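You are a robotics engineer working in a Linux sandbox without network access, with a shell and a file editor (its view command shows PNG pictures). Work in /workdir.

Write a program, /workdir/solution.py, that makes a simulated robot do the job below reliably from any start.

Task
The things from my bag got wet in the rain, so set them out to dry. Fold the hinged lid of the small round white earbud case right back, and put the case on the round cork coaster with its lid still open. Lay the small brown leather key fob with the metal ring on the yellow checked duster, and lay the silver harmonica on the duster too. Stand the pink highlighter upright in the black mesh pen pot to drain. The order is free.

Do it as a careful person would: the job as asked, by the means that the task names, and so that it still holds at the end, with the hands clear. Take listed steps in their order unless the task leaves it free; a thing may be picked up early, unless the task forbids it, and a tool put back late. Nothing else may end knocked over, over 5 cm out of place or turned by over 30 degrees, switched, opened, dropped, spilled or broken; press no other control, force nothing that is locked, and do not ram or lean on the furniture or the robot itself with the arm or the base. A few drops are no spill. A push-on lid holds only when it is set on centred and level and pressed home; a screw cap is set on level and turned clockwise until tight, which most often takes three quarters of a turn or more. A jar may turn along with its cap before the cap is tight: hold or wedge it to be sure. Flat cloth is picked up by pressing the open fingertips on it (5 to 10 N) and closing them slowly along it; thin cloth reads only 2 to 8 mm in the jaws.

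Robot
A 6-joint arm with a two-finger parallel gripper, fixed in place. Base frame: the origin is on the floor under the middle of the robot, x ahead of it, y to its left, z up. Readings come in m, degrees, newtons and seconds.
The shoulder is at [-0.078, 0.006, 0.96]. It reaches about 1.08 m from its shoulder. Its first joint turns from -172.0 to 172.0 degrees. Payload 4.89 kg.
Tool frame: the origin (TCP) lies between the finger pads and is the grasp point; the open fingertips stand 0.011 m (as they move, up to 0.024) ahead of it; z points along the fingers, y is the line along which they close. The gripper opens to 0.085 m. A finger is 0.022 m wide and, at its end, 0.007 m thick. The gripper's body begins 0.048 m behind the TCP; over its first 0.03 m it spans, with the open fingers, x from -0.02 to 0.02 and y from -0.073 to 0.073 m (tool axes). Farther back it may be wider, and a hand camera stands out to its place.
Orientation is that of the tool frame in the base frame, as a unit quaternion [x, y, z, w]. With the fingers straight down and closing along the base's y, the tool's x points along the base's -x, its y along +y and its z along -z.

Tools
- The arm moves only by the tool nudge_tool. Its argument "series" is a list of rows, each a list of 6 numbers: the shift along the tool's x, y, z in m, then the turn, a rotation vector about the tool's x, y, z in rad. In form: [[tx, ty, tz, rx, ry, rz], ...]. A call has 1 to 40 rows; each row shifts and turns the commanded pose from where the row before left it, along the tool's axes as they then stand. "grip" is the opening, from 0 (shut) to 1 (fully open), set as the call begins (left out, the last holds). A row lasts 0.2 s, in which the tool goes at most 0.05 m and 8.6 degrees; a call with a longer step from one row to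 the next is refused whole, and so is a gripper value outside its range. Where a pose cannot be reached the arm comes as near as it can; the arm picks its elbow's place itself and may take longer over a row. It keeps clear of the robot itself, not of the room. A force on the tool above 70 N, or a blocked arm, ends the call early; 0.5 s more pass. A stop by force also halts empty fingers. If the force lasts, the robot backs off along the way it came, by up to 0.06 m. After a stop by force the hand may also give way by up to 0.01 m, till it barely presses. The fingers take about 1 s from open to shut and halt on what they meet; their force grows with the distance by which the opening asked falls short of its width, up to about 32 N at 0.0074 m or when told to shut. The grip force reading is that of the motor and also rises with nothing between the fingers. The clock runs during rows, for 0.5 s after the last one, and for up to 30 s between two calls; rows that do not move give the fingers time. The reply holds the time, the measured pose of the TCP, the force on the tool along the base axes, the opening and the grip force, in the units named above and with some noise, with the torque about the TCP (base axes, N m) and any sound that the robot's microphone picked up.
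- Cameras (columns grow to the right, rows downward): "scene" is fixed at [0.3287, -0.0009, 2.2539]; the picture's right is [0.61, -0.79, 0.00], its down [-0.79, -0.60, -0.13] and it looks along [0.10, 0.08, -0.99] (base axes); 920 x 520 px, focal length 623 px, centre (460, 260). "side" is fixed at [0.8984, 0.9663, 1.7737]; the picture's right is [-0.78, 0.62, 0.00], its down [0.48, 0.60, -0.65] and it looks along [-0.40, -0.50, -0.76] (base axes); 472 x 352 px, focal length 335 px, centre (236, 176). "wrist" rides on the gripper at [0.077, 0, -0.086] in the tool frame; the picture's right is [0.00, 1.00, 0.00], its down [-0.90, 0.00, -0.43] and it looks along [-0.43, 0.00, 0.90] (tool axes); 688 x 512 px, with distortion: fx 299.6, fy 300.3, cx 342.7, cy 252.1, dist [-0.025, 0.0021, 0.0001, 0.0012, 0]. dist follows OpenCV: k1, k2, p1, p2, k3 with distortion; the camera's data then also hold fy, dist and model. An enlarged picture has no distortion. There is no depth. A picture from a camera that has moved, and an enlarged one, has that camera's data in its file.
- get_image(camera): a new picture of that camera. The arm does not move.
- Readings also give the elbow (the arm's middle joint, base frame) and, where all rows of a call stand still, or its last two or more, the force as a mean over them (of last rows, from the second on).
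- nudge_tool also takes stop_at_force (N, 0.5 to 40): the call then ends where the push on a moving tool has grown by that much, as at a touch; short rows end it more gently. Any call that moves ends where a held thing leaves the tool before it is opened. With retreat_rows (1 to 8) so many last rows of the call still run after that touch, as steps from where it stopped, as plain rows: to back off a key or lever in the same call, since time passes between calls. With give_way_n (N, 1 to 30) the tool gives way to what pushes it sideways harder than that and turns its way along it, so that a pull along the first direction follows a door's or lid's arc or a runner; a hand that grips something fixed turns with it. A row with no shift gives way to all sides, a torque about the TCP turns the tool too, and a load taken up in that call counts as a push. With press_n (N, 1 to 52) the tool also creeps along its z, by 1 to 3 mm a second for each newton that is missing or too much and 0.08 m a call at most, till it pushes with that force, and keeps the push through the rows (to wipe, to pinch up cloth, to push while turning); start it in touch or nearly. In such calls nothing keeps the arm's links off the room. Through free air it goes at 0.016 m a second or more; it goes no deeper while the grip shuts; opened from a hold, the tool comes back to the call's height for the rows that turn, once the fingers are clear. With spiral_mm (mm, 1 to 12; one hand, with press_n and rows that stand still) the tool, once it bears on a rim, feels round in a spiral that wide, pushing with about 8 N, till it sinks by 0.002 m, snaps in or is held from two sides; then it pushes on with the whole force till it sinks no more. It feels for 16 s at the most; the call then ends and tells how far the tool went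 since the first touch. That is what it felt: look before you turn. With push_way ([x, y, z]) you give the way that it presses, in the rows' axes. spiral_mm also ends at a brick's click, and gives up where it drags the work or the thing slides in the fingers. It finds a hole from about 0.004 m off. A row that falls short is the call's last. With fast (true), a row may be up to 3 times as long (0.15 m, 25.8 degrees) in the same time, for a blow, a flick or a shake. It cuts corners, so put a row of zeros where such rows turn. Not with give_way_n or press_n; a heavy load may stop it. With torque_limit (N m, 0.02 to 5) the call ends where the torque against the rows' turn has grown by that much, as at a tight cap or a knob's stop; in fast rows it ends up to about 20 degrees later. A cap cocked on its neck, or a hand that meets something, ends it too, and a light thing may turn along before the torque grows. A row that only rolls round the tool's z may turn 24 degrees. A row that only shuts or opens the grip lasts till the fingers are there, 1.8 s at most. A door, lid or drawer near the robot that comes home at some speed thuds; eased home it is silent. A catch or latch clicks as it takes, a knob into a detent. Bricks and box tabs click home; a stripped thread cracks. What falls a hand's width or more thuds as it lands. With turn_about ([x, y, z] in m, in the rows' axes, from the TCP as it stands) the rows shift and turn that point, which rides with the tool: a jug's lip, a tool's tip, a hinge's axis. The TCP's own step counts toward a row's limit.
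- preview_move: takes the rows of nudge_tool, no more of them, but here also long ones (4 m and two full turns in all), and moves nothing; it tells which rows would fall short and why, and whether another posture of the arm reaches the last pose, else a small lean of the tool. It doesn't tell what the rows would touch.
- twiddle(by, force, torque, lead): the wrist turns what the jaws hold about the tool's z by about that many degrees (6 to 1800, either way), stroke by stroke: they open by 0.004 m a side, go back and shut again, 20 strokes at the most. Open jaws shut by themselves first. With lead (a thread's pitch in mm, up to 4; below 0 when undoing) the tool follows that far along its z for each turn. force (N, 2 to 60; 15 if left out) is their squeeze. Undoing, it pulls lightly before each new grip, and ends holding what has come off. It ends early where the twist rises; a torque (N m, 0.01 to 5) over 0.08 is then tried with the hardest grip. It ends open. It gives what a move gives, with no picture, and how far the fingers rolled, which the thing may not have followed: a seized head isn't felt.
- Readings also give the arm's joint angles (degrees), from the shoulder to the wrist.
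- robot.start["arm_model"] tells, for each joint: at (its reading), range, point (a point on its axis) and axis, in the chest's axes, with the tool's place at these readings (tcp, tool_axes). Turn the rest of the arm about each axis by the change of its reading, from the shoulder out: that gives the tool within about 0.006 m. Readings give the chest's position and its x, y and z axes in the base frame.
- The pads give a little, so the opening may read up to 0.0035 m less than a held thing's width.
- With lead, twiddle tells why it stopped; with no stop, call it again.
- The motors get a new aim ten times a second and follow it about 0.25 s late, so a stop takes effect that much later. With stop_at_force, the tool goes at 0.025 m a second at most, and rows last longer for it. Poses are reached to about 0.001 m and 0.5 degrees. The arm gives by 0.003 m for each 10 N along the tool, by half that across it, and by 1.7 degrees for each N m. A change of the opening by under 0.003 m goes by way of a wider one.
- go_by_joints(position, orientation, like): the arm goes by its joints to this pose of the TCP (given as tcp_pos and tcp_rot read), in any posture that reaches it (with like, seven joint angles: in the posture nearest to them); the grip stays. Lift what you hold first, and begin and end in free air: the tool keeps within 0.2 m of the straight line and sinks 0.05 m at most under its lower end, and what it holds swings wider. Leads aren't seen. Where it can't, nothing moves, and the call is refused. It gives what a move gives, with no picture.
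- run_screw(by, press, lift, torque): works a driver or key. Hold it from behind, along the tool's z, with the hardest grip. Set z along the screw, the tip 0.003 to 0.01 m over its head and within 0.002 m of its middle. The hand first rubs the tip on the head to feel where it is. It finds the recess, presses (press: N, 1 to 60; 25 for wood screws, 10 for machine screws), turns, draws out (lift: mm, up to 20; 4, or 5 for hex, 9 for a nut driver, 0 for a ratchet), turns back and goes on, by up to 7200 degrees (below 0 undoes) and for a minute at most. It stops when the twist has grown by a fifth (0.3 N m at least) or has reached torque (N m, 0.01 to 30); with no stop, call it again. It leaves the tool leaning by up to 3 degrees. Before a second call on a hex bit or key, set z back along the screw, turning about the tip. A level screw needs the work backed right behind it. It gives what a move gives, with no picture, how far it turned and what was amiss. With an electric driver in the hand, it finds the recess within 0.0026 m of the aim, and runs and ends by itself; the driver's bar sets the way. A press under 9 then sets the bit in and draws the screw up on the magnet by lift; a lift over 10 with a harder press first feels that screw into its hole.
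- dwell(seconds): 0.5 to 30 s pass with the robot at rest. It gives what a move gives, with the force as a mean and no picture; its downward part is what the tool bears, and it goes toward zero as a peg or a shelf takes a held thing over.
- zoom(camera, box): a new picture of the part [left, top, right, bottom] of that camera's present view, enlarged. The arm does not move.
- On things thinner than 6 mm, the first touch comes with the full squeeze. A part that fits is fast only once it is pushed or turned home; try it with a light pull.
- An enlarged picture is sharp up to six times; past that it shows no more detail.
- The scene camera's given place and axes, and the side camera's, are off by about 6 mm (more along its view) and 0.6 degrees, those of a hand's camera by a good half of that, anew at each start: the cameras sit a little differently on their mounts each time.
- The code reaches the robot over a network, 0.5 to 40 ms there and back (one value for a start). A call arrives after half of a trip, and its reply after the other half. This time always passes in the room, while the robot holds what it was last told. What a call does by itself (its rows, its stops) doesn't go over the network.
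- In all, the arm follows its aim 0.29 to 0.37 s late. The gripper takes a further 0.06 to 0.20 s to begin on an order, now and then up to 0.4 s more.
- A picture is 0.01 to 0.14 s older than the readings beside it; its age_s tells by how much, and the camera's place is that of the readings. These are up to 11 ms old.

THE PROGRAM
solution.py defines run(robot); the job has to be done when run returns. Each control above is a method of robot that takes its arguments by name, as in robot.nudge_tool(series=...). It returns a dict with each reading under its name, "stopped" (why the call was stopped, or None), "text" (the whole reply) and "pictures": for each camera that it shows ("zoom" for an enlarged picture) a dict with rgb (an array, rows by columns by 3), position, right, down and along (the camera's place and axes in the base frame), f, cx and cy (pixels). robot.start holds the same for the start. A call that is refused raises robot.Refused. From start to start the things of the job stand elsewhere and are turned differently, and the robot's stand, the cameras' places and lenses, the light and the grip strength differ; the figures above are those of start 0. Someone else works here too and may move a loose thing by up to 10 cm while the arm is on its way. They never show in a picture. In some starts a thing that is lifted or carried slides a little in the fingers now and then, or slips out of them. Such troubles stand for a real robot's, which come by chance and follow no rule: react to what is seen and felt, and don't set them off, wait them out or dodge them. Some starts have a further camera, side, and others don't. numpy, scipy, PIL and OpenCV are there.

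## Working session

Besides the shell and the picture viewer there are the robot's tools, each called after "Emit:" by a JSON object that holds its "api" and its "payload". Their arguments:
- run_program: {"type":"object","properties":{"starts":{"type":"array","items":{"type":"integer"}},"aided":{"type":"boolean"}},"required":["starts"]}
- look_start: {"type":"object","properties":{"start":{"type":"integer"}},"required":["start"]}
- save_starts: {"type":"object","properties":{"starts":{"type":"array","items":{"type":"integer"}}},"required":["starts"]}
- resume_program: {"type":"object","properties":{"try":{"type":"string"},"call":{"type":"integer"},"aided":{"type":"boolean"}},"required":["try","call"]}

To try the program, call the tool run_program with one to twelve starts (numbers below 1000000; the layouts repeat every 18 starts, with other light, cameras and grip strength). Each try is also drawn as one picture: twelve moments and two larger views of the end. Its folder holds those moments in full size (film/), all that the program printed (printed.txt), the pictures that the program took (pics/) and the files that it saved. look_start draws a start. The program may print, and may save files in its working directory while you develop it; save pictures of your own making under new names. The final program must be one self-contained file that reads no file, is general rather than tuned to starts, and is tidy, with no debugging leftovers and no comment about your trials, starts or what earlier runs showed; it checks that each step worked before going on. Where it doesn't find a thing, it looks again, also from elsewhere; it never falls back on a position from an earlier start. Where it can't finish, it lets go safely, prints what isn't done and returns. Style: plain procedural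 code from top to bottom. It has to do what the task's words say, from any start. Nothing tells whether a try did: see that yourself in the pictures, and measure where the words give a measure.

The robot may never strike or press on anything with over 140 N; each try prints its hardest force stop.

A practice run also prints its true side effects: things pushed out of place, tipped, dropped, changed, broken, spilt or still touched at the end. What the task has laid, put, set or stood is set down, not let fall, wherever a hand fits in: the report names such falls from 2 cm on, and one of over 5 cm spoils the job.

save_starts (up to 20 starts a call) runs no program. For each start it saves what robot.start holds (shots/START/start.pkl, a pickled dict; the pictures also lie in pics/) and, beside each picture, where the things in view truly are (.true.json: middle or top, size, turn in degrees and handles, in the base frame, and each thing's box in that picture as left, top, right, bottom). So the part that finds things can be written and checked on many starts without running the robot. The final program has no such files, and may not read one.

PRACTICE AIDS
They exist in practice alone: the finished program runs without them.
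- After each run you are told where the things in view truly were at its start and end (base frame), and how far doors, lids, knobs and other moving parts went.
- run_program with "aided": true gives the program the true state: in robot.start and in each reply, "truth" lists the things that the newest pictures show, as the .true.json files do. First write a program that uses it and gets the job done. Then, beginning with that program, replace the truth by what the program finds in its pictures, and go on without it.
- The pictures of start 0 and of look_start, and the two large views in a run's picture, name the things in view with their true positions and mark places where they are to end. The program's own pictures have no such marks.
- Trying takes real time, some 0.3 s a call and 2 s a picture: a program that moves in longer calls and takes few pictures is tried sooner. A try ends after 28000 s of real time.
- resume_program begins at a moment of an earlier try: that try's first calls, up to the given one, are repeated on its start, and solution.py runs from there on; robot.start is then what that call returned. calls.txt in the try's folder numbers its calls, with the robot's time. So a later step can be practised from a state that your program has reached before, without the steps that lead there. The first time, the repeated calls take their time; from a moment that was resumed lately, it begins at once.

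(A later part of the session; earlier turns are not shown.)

```bash
cd /workdir/dev; ls; wc -l p*.py; cat build.sh; cat p0*.py p1*.py
```

```text
a.py
ba.py
base.py
build.sh
c1.py
c10.py
c2.py
c3.py
c4.py
c5.py
c6.py
c7.py
c8.py
c9.py
cal.py
col.py
collect_old.py
common.py
dump.py
e1.py
ed.py
lib.py
mkx.py
p0_head.py
p1_shapes.py
p2_pics.py
p3_fit.py
p4_map.py
p5_move.py
p6_look.py
p7_jobs.py
p9_dev.py
prof.py
rep.py
shape.py
st.py
stats.py
t1.py
t10.py
t11.py
t12.py
t13.py
t14.py
t15.py
t16.py
t2.py
t3.py
t4.py
t5.py
t6.py
t7.py
t8.py
t9.py
v.py
vf.sh
x1.py
x10.py
x2.py
x3.py
x4.py
x5.py
x6.py
x7.py
x8.py
x9.py
   79 p0_head.py
  151 p1_shapes.py
  115 p2_pics.py
  117 p3_fit.py
  194 p4_map.py
  174 p5_move.py
  265 p6_look.py
  471 p7_jobs.py
   66 p9_dev.py
   35 prof.py
 1667 total
#!/bin/bash
# build.sh [final]
cd /workdir/dev
if [ "$1" = final ]; then cat p[0-8]_*.py | grep -v '#DEV$' > ../solution.py; else cat p[0-9]_*.py > ../solution.py; fi
python3 -m py_compile ../solution.py; rm -rf ../__pycache__; wc -l ../solution.py
"""Set the wet things out to dry.

The hand camera surveys the desk, calibrates itself and builds a height map.
Each thing is found by its colour and outline and measured by fitting an edge
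model to enlarged pictures.  Grasps, paths and set-downs are chosen for reach
and clearance.  Every step is checked, and repeated where it did not work.

Lengths are in metres and angles in degrees; a pose is a 4 x 4 matrix.
"""
import contextlib
import functools
import itertools
from types import SimpleNamespace

import cv2
import numpy as np
from scipy import fft, ndimage
from scipy.optimize import least_squares
from scipy.spatial import ConvexHull, cKDTree
from scipy.spatial.transform import Rotation

CASE, FOB, HARMONICA, PEN = "earbud case", "key fob", "harmonica", "highlighter"
COASTER, DUSTER, POT = "coaster", "duster", "pen pot"
X, Y, Z = np.eye(3)

world = SimpleNamespace()


# ---------------------------------------------------------------- geometry

def shift(offset):
    pose = np.eye(4)
    pose[:3, 3] = offset
    return pose


def turn(axis, angle, about=(0, 0, 0)):
    """The pose that turns by `angle` round `axis` through the point `about`."""
    pose = np.eye(4)
    pose[:3, :3] = cv2.Rodrigues(np.radians(angle) * np.asarray(axis, float))[0]
    pose[:3, 3] = about - pose[:3, :3] @ about
    return pose


def moved(pose, points):
    return points @ pose[:3, :3].T + pose[:3, 3]


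def placed_at(pose, point):
    return shift(point - pose[:3, 3]) @ pose


def unit(vectors):
    return vectors / (np.linalg.norm(vectors, axis=-1, keepdims=True) + 1e-12)


def heading(vector):
    return np.degrees(np.arctan2(vector[1], vector[0]))


def lean(vector):
    """The angle between a unit vector and straight up."""
    return np.degrees(np.arccos(np.clip(vector[2], -1, 1)))


def wrapped(angle):
    return (angle + 180) % 360 - 180


def twist(a, b):
    """The rotation vector (rad) from pose a to pose b, in the axes of a."""
    return Rotation.from_matrix(a[:3, :3].T @ b[:3, :3]).as_rotvec()


def gap(a, b):
    """The distance and the angle between two poses."""
    return np.linalg.norm(a[:3, 3] - b[:3, 3]), np.degrees(np.linalg.norm(twist(a, b)))


# ---------------------------------------------------------------- the shapes of the things

def ring(radius, z, count=36):
    angles = np.linspace(0, 2 * np.pi, count + 1)
    return np.c_[radius * np.cos(angles), radius * np.sin(angles), np.full(count + 1, z)]


def lathe(*profile):
    return np.vstack([ring(radius, z, 24)[:-1] for radius, z in profile])


def corners(x, y, z):
    return np.array(list(itertools.product((-x, x), (-y, y), (-z, z))))


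def spaced(line, step):
    """Evenly spaced points of a polyline, each with its direction."""
    run = np.r_[0, np.cumsum(np.linalg.norm(np.diff(line, axis=0), axis=1))]
    at = np.arange(step / 2, run[-1], step)
    index = np.searchsorted(run, at) - 1
    way = unit(line[index + 1] - line[index])
    return np.c_[line[index] + way * (at - run[index])[:, None], way]


def part(solids, lines, pose=np.eye(4)):
    """A rigid part, given in mm: convex solids, and lines that show on them."""
    solids = [moved(pose, solid / 1000) for solid in solids]
    faces = [np.unique(ConvexHull(solid).equations.round(6), axis=0) for solid in solids]
    marks = [spaced(moved(pose, np.array(line) / 1000), 0.002) for line in lines]
    return SimpleNamespace(solids=solids, faces=faces, marks=np.vstack(marks + [np.zeros((0, 6))]))


def leather():
    """The fob's tag: a slab with two tight and two wide corners."""
    return np.vstack([lathe((radius, -2.5), (radius, 2.5)) + (x, side * (13.3 - radius), 0)
                      for radius, x in ((7, -15.7), (11.5, 11.2)) for side in (-1, 1)])


# The case has its origin under its foot, x to the front, and the lid as a second part.
HINGE = np.array([-0.019, 0, 0.027])
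WAIST = np.array([0, 0, 0.021])
HEEL = np.array([-0.009, 0, 0])
LID_OPEN = 105
SHAPES = {
    CASE: [part([lathe((9, 0), (14, 4.5), (17.3, 10), (19, 16), (19, 27)), corners(1.1, 5.3, 1.1) + HINGE * 1000],
                [ring(19, 27), ring(16, 27), ring(19, 17.6)]),
           part([lathe((19, 27), (18.5, 32), (17.3, 35.8)), lathe((15.2, 35.8), (13.7, 40.5)),
                 lathe((10, 40.5), (8.3, 44.4))],
                [ring(19, 27), ring(17.3, 35.8), ring(15.1, 36.3), ring(13.7, 40.5),
                 ring(9.9, 41), ring(8.3, 44.4)])],
    FOB: [part([leather()],
               [ring(1, 3) * (19.1, 10.4, 1), ring(8.3, 0) + (4.8, -27.3, 0),
                ring(10.3, 0) + (4.8, -27.3, 0),
                [(-0.7, -13, 2), (-0.7, -19, 2), (10.3, -19, 2), (10.3, -13, 2)]])],
    HARMONICA: [part([np.vstack([corners(51, 12.8, 3.5), corners(45, 12.8, 7.5), corners(44, 9, 10.3)])], [])],
    PEN: [part([lathe((7.75, -61), (7.75, 19)), lathe((8.1, 17), (8.35, 19.7), (8.35, 57), (6.9, 61))],
               [ring(7.8, -52.5), ring(8.1, 17), ring(8.35, 19.7)], turn(Y, 90))],
    COASTER: [part([lathe((50, 0), (50, 6))], [])],
    POT: [part([], [ring(40.4, 96.5), ring(37, 96.5), ring(38.5, 4)])],
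}


def parts_of(name, lid):
    """The parts of a thing, each with its pose in the thing's own frame."""
    return list(zip(SHAPES[name], (np.eye(4), turn(-Y, lid, HINGE))))


def body_points(name, lid=0):
    return np.vstack([moved(pose, np.vstack(piece.solids + [piece.marks[:, :3]]))
                      for piece, pose in parts_of(name, lid)])


def middle_of(name, pose):
    return moved(pose, WAIST * (name == CASE))


def visible_edges(name, pose, lid, eye):
    """The edge points that an eye sees, their directions and the number of their part."""
    pieces = [(piece, pose @ local) for piece, local in parts_of(name, lid)]
    rows = []
    for number, (piece, place) in enumerate(pieces):
        own_eye = moved(np.linalg.inv(place), eye)
        ahead = unit(-own_eye)
        across = unit(np.cross(ahead, (0.53, 0.84, 0.11)))
        axes = np.c_[across, np.cross(ahead, across), ahead]
        edges = [piece.marks]
        for solid in piece.solids:
            seen = (solid - own_eye) @ axes
            outline = cv2.convexHull(np.float32(seen[:, :2] / seen[:, 2:]), returnPoints=False).ravel()
            edges.append(spaced(solid[np.r_[outline, outline[0]]], 0.002))
        edges = np.vstack(edges)
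        rows.append(np.c_[moved(place, edges[:, :3]), edges[:, 3:] @ place[:3, :3].T,
                          np.full(len(edges), number)])
    rows = np.vstack(rows)
    for piece, place in pieces:
        back = np.linalg.inv(place)
        for faces in piece.faces:
            near = moved(back, rows[:, :3]) @ faces[:, :3].T + faces[:, 3] + 0.0004
            slope = moved(back, eye) @ faces[:, :3].T + faces[:, 3] - near
            crossing = -near / (slope + 1e-12)
            enters = np.where(slope < 0, crossing, 0).max(1)
            leaves = np.where(slope >= 0, crossing, 1).min(1)
            rows = rows[enters >= leaves]
    return rows[:, :3], rows[:, 3:6], rows[:, 6]


# ---------------------------------------------------------------- the shape of the hand

FULL_OPENING = 0.085
CAMERA = np.array([0.077, 0, -0.086])
POINTING_DOWN = turn(X, 180)


def fingertip(opening):
    """How far the fingertips stand ahead of the TCP; they swing forward as they close."""
    return np.sqrt(0.0575 ** 2 - (opening / 2 - 0.0055) ** 2) - 0.033


def block(front, back):
    """The corners of a block between two sections, each (x from, x to, y from, y to, z)."""
    return np.array([(x, y, face[4]) for face in (front, back) for x in face[:2] for y in face[2:4]])


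def finger_blocks(opening):
    tip, half = fingertip(opening), opening / 2
    sections = [(-0.011, 0.011, half, half + 0.0075, tip),
                (-0.011, 0.011, half, half + 0.014, tip - 0.034),
                (-0.02, 0.02, half + 0.001, half + 0.031, tip - 0.05),
                (-0.02, 0.02, 0.008, 0.073, -0.072)]
    finger = [block(front, back) for front, back in zip(sections, sections[1:])]
    return finger + [piece * (1, -1, 1) for piece in finger]


def skin(piece, step):
    """Points on the surface of a block."""
    piece = piece.reshape(2, 2, 2, 3)
    counts = [int(np.abs(np.diff(piece, axis=axis)).max() / step) + 2 for axis in range(3)]
    at = np.array(list(itertools.product(*[np.linspace(0, 1, count) for count in counts])))
    at = at[((at == 0) | (at == 1)).any(1)]
    share = np.stack([1 - at, at], -1)
    return np.einsum("ni,nj,nk,ijkd->nd", share[:, 0], share[:, 1], share[:, 2], piece)


@functools.cache
def hand_points(opening):
    palm = block((-0.038, 0.038, -0.045, 0.045, -0.068), (-0.043, 0.043, -0.045, 0.045, -0.2))
    camera = block((0.04, 0.103, -0.025, 0.025, -0.073), (0.04, 0.113, -0.025, 0.025, -0.125))
    return np.vstack([skin(piece, 0.008) for piece in finger_blocks(opening)]
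                     + [skin(palm, 0.014), skin(camera, 0.012)])
```

```bash
cd /workdir/dev; cat p2*.py p3*.py
```

```text
# ---------------------------------------------------------------- pictures

def as_view(picture, fixed=False):
    """A picture with its camera; pixel centres lie on whole numbers."""
    lens = np.array([[picture["f"], 0, picture["cx"] - 0.5],
                     [0, picture.get("fy", picture["f"]), picture["cy"] - 0.5], [0, 0, 1]])
    return SimpleNamespace(
        rgb=np.ascontiguousarray(picture["rgb"], np.uint8), lens=lens, fixed=fixed,
        dist=np.array(picture.get("dist", np.zeros(5)), float), eye=np.array(picture["position"], float),
        axes=np.c_[picture["right"], picture["down"], picture["along"]],
        clear=np.ones(picture["rgb"].shape[:2], np.uint8))


def remount(view, mount):
    """Correct a view for the way the camera really sits on the hand."""
    view.eye = view.eye + view.axes @ mount[:3]
    view.axes = view.axes @ cv2.Rodrigues(mount[3:])[0]


def pixels(view, points):
    seen = (points - view.eye) @ view.axes
    depth = np.maximum(seen[..., 2], 1e-3)
    x, y = np.clip(seen[..., 0] / depth, -3, 3), np.clip(seen[..., 1] / depth, -3, 3)
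    k1, k2, p1, p2, k3 = view.dist
    r2 = x * x + y * y
    gain = 1 + r2 * (k1 + r2 * (k2 + r2 * k3))
    x, y = (x * gain + 2 * p1 * x * y + p2 * (r2 + 2 * x * x),
            y * gain + 2 * p2 * x * y + p1 * (r2 + 2 * y * y))
    return np.float32(np.stack([x, y], -1) * view.lens.diagonal()[:2] + view.lens[:2, 2])


def rays(view, spots):
    """The directions, in the camera's axes, in which pixels look."""
    flat = cv2.undistortPoints(np.float64(spots).reshape(-1, 1, 2), view.lens, view.dist).reshape(-1, 2)
    return unit(np.c_[flat, np.ones(len(flat))])


def sample(view, grid):
    """The colours that a view shows at a grid of points, and where it does show them."""
    spots = pixels(view, grid)
    return (cv2.remap(view.rgb, spots, None, cv2.INTER_LINEAR, borderMode=cv2.BORDER_REPLICATE),
            cv2.remap(view.clear, spots, None, cv2.INTER_NEAREST) > 0)


def level_grid(centre, count, step):
    run = (np.arange(count) - count // 2) * step
    return centre + run[None, :, None] * X + run[:, None, None] * Y


def edge_field(rgb, blur, soft):
    """Edges as complex numbers: strength from 0 to 1, at twice the gradient's angle."""
    smooth = cv2.GaussianBlur(np.log(np.float32(rgb) + 40), (0, 0), blur)
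    slope = (cv2.Sobel(smooth, -1, 1, 0) + 1j * cv2.Sobel(smooth, -1, 0, 1)) / 8
    field = (slope ** 2).mean(2)
    size = np.sqrt(np.abs(field))
    return np.complex64(field / ((size + 1e-6) * np.hypot(cv2.dilate(size, np.ones((3, 3))), soft)))


def blurred(field, sigma):
    return cv2.GaussianBlur(field.real, (0, 0), sigma) + 1j * cv2.GaussianBlur(field.imag, (0, 0), sigma)


def blank_out(view, points):
    """Mark what a convex body hides in a view as not seen."""
    spots = pixels(view, points)
    cv2.fillConvexPoly(view.clear, cv2.convexHull(np.int32(spots)), 0)


def shades(rgb):
    """The logarithms of red over green, of green over blue, and of green."""
    red, green, blue = np.moveaxis(np.log(np.float32(rgb) + 8), -1, 0)
    return np.stack([red - green, green - blue, green], -1)


def wood_shades(views):
    """The shade of the bare desk, against which all colours are judged.

    Bright colours wash out, so there is one for each level of green.
    """
    rgb = np.vstack([view.rgb[::4, ::4].reshape(-1, 3) for view in views])
    light = rgb[rgb[:, 1] >= min(175, np.percentile(rgb[:, 1], 75))]
    bands = np.array([np.median(band, 0) for band in np.array_split(light[light[:, 1].argsort()], 10)])
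    tints = [np.interp(np.arange(256), bands[:, 1], tint) for tint in shades(bands).T[:2]]
    return np.float32(np.c_[tints[0], tints[1], np.full(256, np.median(shades(light)[:, 2]))])


def against_wood(rgb, wood):
    return shades(rgb) - wood[rgb[..., 1]]


def looks(level, top, tint, spread, lightness):
    return SimpleNamespace(level=level, top=top, tint=tint, spread=spread, lightness=lightness)


# The height at which a thing's outline lies, its full height, and its shades less those of the desk.
LOOKS = {
    CASE: looks(0.04, 0.066, (-0.05, -0.16), (0.09, 0.09), (-0.7, 2)),
    FOB: looks(0.005, 0.008, (0.06, -0.05), (0.08, 0.1), (-1.6, -0.2)),
    HARMONICA: looks(0.012, 0.028, (-0.04, -0.12), (0.13, 0.17), (-2, 2)),
    PEN: looks(0.008, 0.017, (0.21, -0.27), (0.14, 0.11), (-1.2, 2)),
    COASTER: looks(0.006, 0.006, (0.14, 0.2), (0.1, 0.13), (-1, 2)),
    POT: looks(0.096, 0.099, (-0.04, -0.13), (0.1, 0.15), (-3, -0.2)),
    DUSTER: looks(0.002, 0.004, (0.09, 0.62), (0.2, 0.28), (-1, 2)),
}


def likeness(name, rgb, wood):
    """How well each pixel has a thing's colour, and not that of the bare desk, from 0 to 1."""
    look, shade = LOOKS[name], against_wood(rgb, wood)
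    off = (shade[..., :2] - np.float32(look.tint)) ** 2 @ np.float32(look.spread) ** -2
    off_desk = shade ** 2 @ np.float32([0.06, 0.1, 0.3]) ** -2
    lit = (look.lightness[0] < shade[..., 2]) & (shade[..., 2] < look.lightness[1])
    return lit / (1 + off ** 2) * (1 - 1 / (1 + off_desk ** 2))


# ---------------------------------------------------------------- measuring a thing

ON_DESK, ANYHOW = (1, 1, 0, 0, 0, 1, 1), (1,) * 7
IN_HAND = {PEN: (1, 1, 1, 0, 1, 1, 0), CASE: ANYHOW}


@functools.cache
def resting_poses(name, fallen=False):
    """The ways in which a thing may rest on the level z = 0: (poses at all headings, lid's angle, doubt)."""
    if name == CASE and fallen:
        kinds = [(turn(-Y, tilt), lid, 0.03) for tilt, lid in ((50, LID_OPEN), (58, LID_OPEN), (64, 80))]
        kinds += [(turn(-Y, 75) @ turn(Z, side), lid, 0.03) for side in np.arange(22.5, 360, 45) for lid in (8, 30)]
    elif name == CASE:
        kinds = [(np.eye(4), lid, 0) for lid in (10, 30, 55, 80, LID_OPEN)]
    else:
        kinds = [(turn(X, roll), 0, 0.06 * (roll > 0)) for roll in {FOB: (0, 180), HARMONICA: (0, 90)}.get(name, (0,))]
    yaws = {CASE: range(0, 360, 10), FOB: range(0, 360, 6), HARMONICA: range(0, 180, 3),
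            PEN: range(0, 360, 3)}.get(name, (0,))
    ways = []
    for attitude, lid, doubt in kinds:
        lowest = moved(attitude, body_points(name, lid))[:, 2].min() * (name != POT)
        rest = shift(-np.r_[middle_of(name, attitude)[:2], lowest]) @ attitude
        ways.append(([turn(Z, yaw) @ rest for yaw in yaws], lid, doubt))
    return ways


def rarity(ways):
    """Weights for edges, by their flat directions, such that short ends count as much as long sides."""
    doubled = (unit(ways) @ (1, 1j)) ** 2
    weights = 1 / (1.1 + (doubled * np.conj(doubled.mean())).real)
    return weights / weights.sum()


def edge_stencil(name, pose, lid, eye, centre, count, step):
    """The spectrum of a thing's edges as an eye sees them on a level grid round `centre`."""
    points, ways, _ = visible_edges(name, pose, lid, eye)
    both = np.stack([points, points + ways * 1e-4]) - eye
    flat = (eye + both * (centre[2] - eye[2]) / both[..., 2:] - centre)[..., :2] / step
    way = unit(flat[1] - flat[0])
    cell = np.round(flat[0]).astype(int) % count
    stencil = np.zeros((count, count), np.complex64)
    np.add.at(stencil, (cell[:, 1], cell[:, 0]), -(way @ (1, 1j)) ** 2 * rarity(way))
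    return np.conj(fft.fft2(stencil))


def rough_fits(name, views, spot, ways, reach):
    """The best few of the resting poses, each moved to where it matches within `reach` of a spot."""
    count, step = (160, 0.001) if name in (CASE, FOB) else (192, 0.0013)
    centre = spot + Z * LOOKS[name].level
    fine = level_grid(centre - (X + Y) * step / 4, 2 * count, step / 2)
    spectra = []
    for view in views:
        rgb, shown = sample(view, fine)
        field = edge_field(rgb, 1, 0.03) * ndimage.binary_erosion(shown, iterations=3)
        spectra.append(fft.fft2(blurred(field, 2).reshape(count, 2, count, 2).mean((1, 3))))
    offsets = level_grid(np.zeros(3), count, step)
    within = np.linalg.norm(offsets, axis=2) <= reach
    best = []
    for rests, lid, doubt in ways:
        fits = []
        for pose in shift(spot) @ rests:
            match = fft.ifft2(sum(spectrum * edge_stencil(name, pose, lid, view.eye, centre, count, step)
                                  for view, spectrum in zip(views, spectra))).real[within]
            fits.append((match.max(), shift(offsets[within][match.argmax()]) @ pose, lid, doubt))
        for _ in range(2 if name == CASE else 3):
            if fits:
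                best.append(max(fits, key=lambda fit: fit[0]))
                fits = [fit for fit in fits if gap(fit[1], best[-1][1])[1] > 25]
    return [fit[1:] for fit in sorted(best, key=lambda fit: -fit[0])[:12]]


def edge_profiles(view, points, ways, offsets):
    """How strongly a picture shows each edge at offsets across it, and the way across."""
    if not hasattr(view, "edges"):
        field = edge_field(view.rgb, 1, 0.025)
        view.edges = np.dstack([field.real, field.imag])
    across = unit(np.cross(ways, points - view.eye))
    way = unit(pixels(view, points + ways * 1e-3) - pixels(view, points))
    wanted = -(way[:, 0] + 1j * way[:, 1]) ** 2
    spots = pixels(view, points[:, None] + across[:, None] * offsets[:, None])
    field = cv2.remap(view.edges, spots, None, cv2.INTER_LINEAR)
    field = field[..., 0] + 1j * field[..., 1]
    agreement = np.maximum((field * np.conj(wanted)[:, None]).real, 0) / (np.abs(field) + 1e-6)
    shown = cv2.remap(view.clear, spots, None, cv2.INTER_NEAREST).all(1)
    return np.abs(field) * agreement ** 3, across, shown


def refined(name, views, pose, lid, free, widths=(2, 1.5, 1, 0.7, 0.5, 0.4, 0.4)):
    """Pull a thing's edge model on to the pictures' edges, ever more narrowly (widths in mm).

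    `free` marks what may change: x, y, z, the turns about them, and the lid.
    """
    arm = 0.03
    for width in np.array(widths) / 1000:
        offsets = np.linspace(-3, 3, 31) * width
        profiles, levers = [], []
        for view in views:
            points, ways, on_lid = visible_edges(name, pose, lid, view.eye)
            profile, across, shown = edge_profiles(view, points, ways, offsets)
            swing = np.cross(points - moved(pose, HINGE), across) @ -pose[:3, 1] * on_lid
            profiles.append(profile[shown])
            levers.append(np.c_[across, np.cross(points - pose[:3, 3], across) / arm, swing / arm][shown])
        profiles, levers = np.vstack(profiles), np.vstack(levers) * free
        if len(levers) < 25:
            return SimpleNamespace(pose=pose, lid=lid, score=0.0)
        change = np.zeros(7)
        for _ in range(8):
            pull = profiles ** 3 * np.exp(-0.5 * ((offsets - (levers @ change)[:, None]) / width) ** 2)
            weight = pull.max(1) / (pull.max(1) + 0.03)
            aim = pull @ offsets / (pull.sum(1) + 1e-9)
            change = np.linalg.solve(levers.T * weight @ levers + 0.05 * np.eye(7), levers.T @ (weight * aim))
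        pose = shift(change[:3]) @ turn(change[3:6] / arm, np.degrees(1), pose[:3, 3]) @ pose
        lid = np.clip(lid + np.degrees(change[6] / arm), 0, LID_OPEN + 3)
    score = (profiles * (np.abs(offsets - (levers @ change)[:, None]) < 0.0006)).max(1) @ rarity(levers[:, :2])
    return SimpleNamespace(pose=pose, lid=lid, score=float(score))
```

```bash
cd /workdir/dev; cat p4*.py p5*.py
```

```text
# ---------------------------------------------------------------- spotting a thing

def mosaic(views, grid, measure):
    """A measure of the pictures on a grid, as a mean over the views that show each point."""
    total, seen = 0, 0.3
    for view in views:
        rgb, shown = sample(view, grid)
        total, seen = total + measure(rgb) * shown, seen + shown
    return total / seen


def likely_spots(name, views):
    """The places at which the views show a thing's colour and outline, the likeliest first."""
    count, step = 800, 0.0016
    wood = wood_shades(views) if views[0].fixed else world.wood
    middle = np.mean([view.eye + view.axes[:, 2] * 0.2 for view in views], 0)
    foot = np.r_[middle[:2], world.desk + 0.002]
    grid, level = level_grid(foot, count, step), Z * LOOKS[name].level
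    # The pot's colour is that of its floor, which shows through the mesh.
    colour = mosaic(views, grid + level * (name != POT), lambda rgb: likeness(name, rgb, wood))
    radius = {DUSTER: 0.05, COASTER: 0.02, POT: 0.015}.get(name, 0.006)
    score = cv2.GaussianBlur(colour, (0, 0), radius / step)
    if name != DUSTER:
        edges = mosaic(views, grid + level, lambda rgb: edge_field(rgb, 0.6, 0.04))
        spectrum = fft.fft2(blurred(np.complex64(edges), 0.7))
        match = 0
        for rests, lid, _ in resting_poses(name):
            for pose in shift(foot) @ rests[::3 if name == CASE else 2]:
                stencil = edge_stencil(name, pose, lid, foot + Z, foot + level, count, step)
                match = np.maximum(match, fft.ifft2(spectrum * stencil).real)
        score *= match * (1.05 - cv2.GaussianBlur(colour, (0, 0), (0.03 + radius) / step))
    standing = ndimage.median_filter(world.heights, 5)[cells(grid)]
    if name not in (COASTER, DUSTER, POT):
        score /= 1 + (np.maximum(standing - LOOKS[name].top, 0) / 0.012) ** 2
    score *= in_work_area(grid)
    spots = []
    while len(spots) < 4 and score.max() > (0.4 if name == DUSTER else 0.04):
        spots.append(grid[np.unravel_index(score.argmax(), score.shape)].copy())
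        log("spot", name, spots[-1], score.max())  #DEV
        score[np.linalg.norm(grid - spots[-1], axis=2) < 0.04 + 2 * radius] = 0
    return spots


# ---------------------------------------------------------------- calibration and the height map

CELL, CELLS, MAP_CORNER = 0.004, 650, -1.3


def camera_mount(views):
    """The hand camera's offset and turn on its mount: those that make matched features' rays meet."""
    sift = cv2.SIFT_create(1200, contrastThreshold=0.02, enable_precise_upscale=True)
    features = []
    for view in views:
        grey = cv2.cvtColor(view.rgb, cv2.COLOR_RGB2GRAY)
        keys, codes = sift.detectAndCompute(grey, cv2.erode(view.clear, np.ones((25, 25))))
        features.append((rays(view, [key.pt for key in keys]), codes))
    pairs, sights = [], []
    for i, j in itertools.combinations(range(len(views)), 2):
        if np.linalg.norm(views[i].eye - views[j].eye) < 0.45:
            for best, second in cv2.BFMatcher().knnMatch(features[i][1], features[j][1], k=2):
                if best.distance < 0.7 * second.distance:
                    pairs.append((i, j))
                    sights.append((features[i][0][best.queryIdx], features[j][0][best.trainIdx]))
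    pairs, sights = np.array(pairs), np.array(sights)
    axes, eyes = np.array([view.axes for view in views]), np.array([view.eye for view in views])
    usual = np.repeat([0.004, 0.006], 3)

    def misses(mount):
        between = np.diff((eyes + axes @ mount[:3])[pairs], axis=1)
        ways = np.einsum("nkij,nkj->nki", (axes @ cv2.Rodrigues(mount[3:])[0])[pairs], sights)
        skew = (between[:, 0] * np.cross(ways[:, 0], ways[:, 1])).sum(1)
        return np.r_[300 * skew / np.linalg.norm(np.cross(between, ways), axis=(1, 2)), mount / usual / 4]

    mount = np.zeros(6)
    for scale in (2, 0.25):
        mount = least_squares(misses, mount, loss="cauchy", f_scale=scale, x_scale=usual).x
    log("mount", mount * 1000, len(pairs), np.median(abs(misses(mount))))  #DEV
    return mount


def stereo_pair(a, b):
    """What two views from the same height both show: its points, and their heights as the first sees them."""
    base = np.linalg.norm((b.eye - a.eye)[:2])
    along = (b.eye - a.eye) * (1, 1, 0) / base
    height = a.eye[2] - world.desk
    step, span, half = height / 245, 128, 240
    middle = (a.eye + b.eye) / 2 + (a.axes[:, 2] - 0.3 * a.axes[:, 1]) * height
    grid = (np.r_[middle[:2], world.desk] + np.arange(-half - span, half)[None, :, None] * step * along
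            + np.arange(-half, half)[:, None, None] * step * np.cross(Z, along))
    (left, in_left), (right, in_right) = sample(a, grid), sample(b, grid)
    in_left, in_right = [ndimage.binary_erosion(shown, iterations=5) for shown in (in_left, in_right)]
    left, right = np.log(np.float32(left) + 25), np.log(np.float32(right) + 25)
    right += np.median((left - right)[in_left & in_right], 0)
    left, right = [np.uint8(np.clip((picture - 3.2) * 100, 0, 255)) for picture in (left, right)]
    matcher = cv2.StereoSGBM_create(-12, span, 5, P1=400, P2=2400, disp12MaxDiff=1, preFilterCap=31,
                                    uniquenessRatio=12, speckleWindowSize=50, speckleRange=1,
                                    mode=cv2.STEREO_SGBM_MODE_HH)
    parallax = matcher.compute(left, right) / 16
    row, column = np.nonzero((parallax > -11) & in_left)
    parallax = parallax[row, column]
    twin = np.clip(np.round(column - parallax).astype(int), 0, grid.shape[1] - 1)
    alike = in_right[row, twin] & (np.abs(np.int16(left[row, column]) - right[row, twin]).max(1) < 25)
    row, column, apart = row[alike], column[alike], parallax[alike, None] * step
    points = grid[row, column] + (a.eye - grid[row, column]) * apart / (base + apart)
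    levels = np.full(left.shape[:2], np.nan, np.float32)
    levels[row, column] = points[:, 2]
    return SimpleNamespace(points=points[(row + column) % 2 == 0], levels=levels, eye=a.eye,
                           corner=grid[0, 0].copy(), axes=np.c_[np.cross(Z, along), along] / step)


def stereo_pairs(views):
    return [stereo_pair(a, b) for a, b in zip(views, views[1:])]


def surface_points(pairs):
    """The points that several stereo pairs agree on, and that few others look right through."""
    points = np.vstack([pair.points for pair in pairs])
    agree, deny = 0, 0
    for pair in pairs:
        sight = points - pair.eye
        on_desk = pair.eye - pair.corner + sight * ((pair.corner - pair.eye)[2] / sight[:, 2:])
        cell = np.clip(np.round(on_desk @ pair.axes).astype(int), 0, np.array(pair.levels.shape) - 1)
        above = points[:, 2] - pair.levels[cell[:, 0], cell[:, 1]]
        agree, deny = agree + (np.abs(above) < 0.004), deny + (above > 0.02)
    return points[(agree >= 2) & (deny < agree - 1)]


def cells(points):
    index = np.clip(np.round((points[..., :2] - MAP_CORNER) / CELL).astype(int), 0, CELLS - 1)
    return index[..., 1], index[..., 0]


def add_to_map(points):
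    np.maximum.at(world.heights, cells(points), points[:, 2] - world.desk)
    world.solid[cells(points[points[:, 2] > world.desk - 0.004])] = True


def footprint(points, margin):
    """The cells under a convex body and within a margin of it."""
    covered = np.zeros((CELLS, CELLS), np.uint8)
    cv2.fillConvexPoly(covered, cv2.convexHull(np.int32(np.c_[cells(points)[::-1]])), 1)
    return widened(covered, margin) > 0


def widened(heights, margin):
    size = 2 * round(margin / CELL) + 1
    return cv2.dilate(heights, cv2.getStructuringElement(cv2.MORPH_ELLIPSE, (size, size)))


def thing_points(name):
    thing = world.things[name]
    return thing.outline if name == DUSTER else moved(thing.pose, body_points(name, thing.lid))


def clear_known_things():
    """Take the things of the job out of the height map: their models stand for them."""
    for name in world.things.keys() - {DUSTER}:
        under = footprint(thing_points(name), 0.012) & (world.heights < LOOKS[name].top + 0.016)
        world.heights[under | footprint(thing_points(name), 0.02 if name == POT else 0.004)] = 0


def obstacles(*ignored):
    """The heights above the desk of all that stands on it, but for the named things."""
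    heights = np.where(world.heights > 0.011, world.heights, 0)
    # What is taller than a mug may go on, and spread out, above what the camera saw of it.
    tall = cv2.blur(np.float32(heights > 0.125), (5, 5)) > 0.2
    heights = np.maximum(heights, widened(np.float32(tall), 0.028) * 0.24)
    for name in world.things.keys() - {DUSTER, *ignored}:
        points = thing_points(name)
        heights = np.maximum(heights, footprint(points, 0) * (points[:, 2].max() - world.desk))
    return np.float32(heights)


def surroundings(*ignored):
    """The obstacles, made ready for asking how far something stays from them."""
    heights = obstacles(*ignored)
    lowest = cv2.erode(heights, np.ones((3, 3)))
    points = [np.zeros((1, 3))]
    for depth in np.arange(0, heights.max(), CELL):
        row, column = np.nonzero((heights > 0) & (heights - depth >= lowest))
        points.append(np.c_[column * CELL + MAP_CORNER, row * CELL + MAP_CORNER,
                            world.desk + heights[row, column] - depth])
    return SimpleNamespace(tops=world.desk + heights, tree=cKDTree(np.vstack(points)),
                           near=world.desk + widened(heights, 0.016),
                           far=world.desk + widened(heights, ARM_RADIUS))


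def clearance(room, points):
    """The least distance of points from the obstacles, up to 0.03; negative inside one."""
    tops = room.tops[cells(points)]
    depth = np.where(tops > world.desk + 0.001, tops - points[:, 2], -1).max()
    return -depth if depth > 0 else min(0.03, room.tree.query(points, distance_upper_bound=0.03)[0].min())


# ---------------------------------------------------------------- the arm

ARM_RADIUS = 0.06
JOINT_LIMITS = np.array([(-160, -35, -9, 7, -30, 12, -173), (160, 105, 9, 145, 240, 168, 173)])
JOINT_MARGINS = np.array([(5, 26, 0, 12, 5, 8, 6), (-5, -4, 0, -12, -5, -8, -6)])


def in_work_area(points):
    """Whether points lie in the part of the desk that the arm can work on."""
    offset = np.moveaxis(points - world.base, -1, 0)
    return (np.abs(np.hypot(offset[0], offset[1]) - 0.72) < 0.38) & (np.abs(heading(offset) - 50) < 45)


def arm_pose(joints):
    """The tool's pose at these joint angles, and each joint's axis and place."""
    model, pose = world.arm, shift(world.chest)
    axes, places = [], []
    for axis, point, angle in zip(model["axis"], np.array(model["point"]), joints - model["at"]):
        axes.append(pose[:3, :3] @ axis)
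        places.append(moved(pose, point))
        pose = pose @ turn(axis, angle, point)
    tool = shift(model["tcp"])
    tool[:3, :3] = np.transpose(model["tool_axes"])
    return pose @ tool, np.array(axes), np.array(places)


def joints_for(pose, spare=1.0, seed=None):
    """The joint angles, elbow up, for a pose; None if they are not `spare` within their limits."""
    bearing = heading(pose[:3, 3] - world.base) - 8
    joints = np.array([bearing, 30, 0, 85, 115, 90, wrapped(bearing + 180 - heading(pose[:3, 0]))]
                      if seed is None else seed, float)
    for _ in range(30):
        reached, axes, places = arm_pose(joints)
        error = np.r_[(pose - reached)[:3, 3], 0.3 * reached[:3, :3] @ twist(reached, pose)]
        if np.linalg.norm(error) < 5e-4:
            joints[6] = wrapped(joints[6]) if seed is None else joints[6]
            low, high = JOINT_LIMITS + spare * JOINT_MARGINS
            return joints if ((low < joints) & (joints < high)).all() else None
        slopes = np.c_[np.cross(axes, reached[:3, 3] - places), 0.3 * axes].T
        change = np.degrees(slopes.T @ np.linalg.solve(slopes @ slopes.T + 1e-4 * np.eye(6), error))
        joints += change * min(1, 20 / np.abs(change).max())
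    return None


def arm_clearance(room, joints):
    """How far the forearm and the wrist stay above what is under them."""
    pose, _, places = arm_pose(joints)
    chain = np.vstack([places[3:6], moved(pose, -0.242 * Z)])
    points = np.vstack([np.linspace(a, b, 5) for a, b in zip(chain, chain[1:])])
    return (points[:, 2] - room.far[cells(points)]).min() - ARM_RADIUS


def take_readings(reply):
    world.tcp = shift(reply["tcp_pos"])
    world.tcp[:3, :3] = Rotation.from_quat(reply["tcp_rot"]).as_matrix()
    world.joints = np.array(reply["joint angles"])
    world.width = reply["width"]


def between(a, b, share, turn_share=None):
    rotation = turn(twist(a, b), np.degrees(share if turn_share is None else turn_share))
    return shift((b - a)[:3, 3] * share) @ a @ rotation


def rows_through(poses):
    return [np.r_[a[:3, :3].T @ (b - a)[:3, 3], twist(a, b)].tolist() for a, b in zip(poses, poses[1:])]


def follow(robot, path, step=0.04, pause=0, **options):
    """Move the tool through the poses of a path; tell whether it got to the end."""
    poses = [world.aim]
    for goal in path:
        start = poses[-1]
        distance, angle = gap(start, goal)
        count = int(max(distance / step, angle / 8)) + 1
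        poses += [between(start, goal, (k + 1) / count) for k in range(count)]
    poses += poses[-1:] * pause
    for first in range(1, len(poses), 40):
        leg = [world.aim] + poses[first:first + 40]
        reply = robot.nudge_tool(series=rows_through(leg), **options)
        take_readings(reply)
        distance, angle = gap(leg[-1], world.tcp)
        if reply["stopped"] or distance > 0.008 or angle > 3 or "out of reach" in reply["text"]:
            # Rows are relative to the commanded pose, so find out where that was left.
            passed = [between(a, b, share) for a, b in zip(leg, leg[1:]) for share in np.linspace(0, 1, 21)]
            nearest = min(passed, key=lambda pose: np.dot(gap(pose, world.tcp), (1000, 1)))
            on_path = np.dot(gap(nearest, world.tcp), (1000, 1)) < 4
            log("short", reply["stopped"], on_path, distance, angle, reply["wrist_force"], [l for l in reply["text"].split("\n") if "reach" in l or "sound" in l or "heard" in l])  #DEV
            world.aim, world.steady = (nearest, world.steady) if on_path else (world.tcp, 1)
            return False
        world.aim = leg[-1]
        if gap(leg[0], leg[-1])[0] > 0.02:
            world.steady += 1
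            world.aim = between(world.aim, world.tcp, 0.3, 1 / world.steady)
    return True


def set_opening(robot, opening, pause=2):
    take_readings(robot.nudge_tool(series=[[0.0] * 6] * pause, grip=float(min(1, opening / FULL_OPENING))))


def lower_to(robot, pose, force=4):
    """Feel the way to a pose; tell whether something was touched before it."""
    return not follow(robot, [pose], step=0.004, stop_at_force=force)


def press_down(robot, force):
    """Bear straight down with a force for a moment."""
    take_readings(robot.nudge_tool(series=[[0.0] * 6] * 8, press_n=force, push_way=(-world.aim[2, :3]).tolist()))
    world.aim = shift(Z * (world.tcp[2, 3] - 0.0003 * force - world.aim[2, 3])) @ world.aim


def routes(room, goal):
    """Paths to a pose that clear the obstacles, the best first.

    A load is taken round things rather than over them, and stays over the desk.
    """
    end = joints_for(goal, 0)
    if end is None:
        return []
    points = hand_points(round(world.width + 0.002, 2))
    load = np.zeros(3)
    if world.held:
        load = world.held.pose[:3, 3]
        points = np.vstack([points, moved(world.held.pose, load_points(world.held))])
    count = int(np.clip(max(gap(world.aim, goal)[0] / 0.02, np.abs(end - world.joints).max() / 7), 4, 36))
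    shares = np.linspace(0, 1, count)
    plain = [arm_pose(world.joints + (end - world.joints) * share)[0] for share in shares]
    plain[0], plain[-1] = world.aim, goal
    aside = unit(np.cross(Z, (goal - world.aim)[:3, 3] + 1e-6 * X))
    bends = itertools.product(np.linspace(-0.16, 0.16, 9), np.linspace(-0.08, 0.08, 5)) if world.held else [(0, 0)]
    desk = ndimage.binary_erosion(ndimage.binary_closing(world.solid, iterations=3), iterations=9)
    found = []
    for (bow, wave), inward in itertools.product(bends, (0, 0.05, -0.05, 0.12)):
        path = np.array(plain)
        path[:, :3, 3] += np.outer(bow * np.sin(np.pi * shares) + wave * np.sin(2 * np.pi * shares), aside)
        path[:, :3, 3] -= unit((path[:, :3, 3] - world.base) * (1, 1, 0)) * inward * np.sin(np.pi * shares)[:, None]
        swept = points @ path[:, :3, :3].transpose(0, 2, 1) + path[:, None, :3, 3]
        needed = path[:, 2, 3] + (room.near[cells(swept)] + 0.02 - swept[..., 2]).max(1)
        needed = ndimage.maximum_filter1d(needed, 3)
        if not world.held:
            needed = np.maximum(needed, path[:, 2, 3])
        path[:, 2, 3] = np.minimum(np.maximum.accumulate(needed), np.maximum.accumulate(needed[::-1])[::-1])
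        track = path[:, :3, :3] @ load + path[:, :3, 3]
        risk = 1
        if world.held:
            risk = (1 + 25 * (track[:, 2] - world.desk) + 12 * ~desk[cells(track)]
                    + 6 * (room.near[cells(track)] > world.desk + 0.012))[1:]
        found.append(((np.linalg.norm(np.diff(track, axis=0), axis=1) * risk).sum(), list(path) + [goal]))
    return [path for _, path in sorted(found, key=lambda route: route[0])]


def can_follow(room, path):
    joints = world.joints
    for pose in path:
        joints = joints_for(pose, 0, joints)
        if joints is None or arm_clearance(room, joints) < 0.004:
            return False
    return True


def travel(robot, goal, **options):
    """Bring the tool to a pose in free air."""
    room = surroundings()
    for path in itertools.islice((path for path in routes(room, goal) if can_follow(room, path)), 8):
        preview = robot.preview_move(series=rows_through([world.aim] + path))
        if "short by" not in preview["text"]:
            if not follow(robot, path, 0.03 if world.held else 0.045, pause=2, **options):
                raise RuntimeError("the arm was stopped on its way")
            return
        log("preview", preview["text"])  #DEV
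    raise RuntimeError("there is no clear way for the arm")
```

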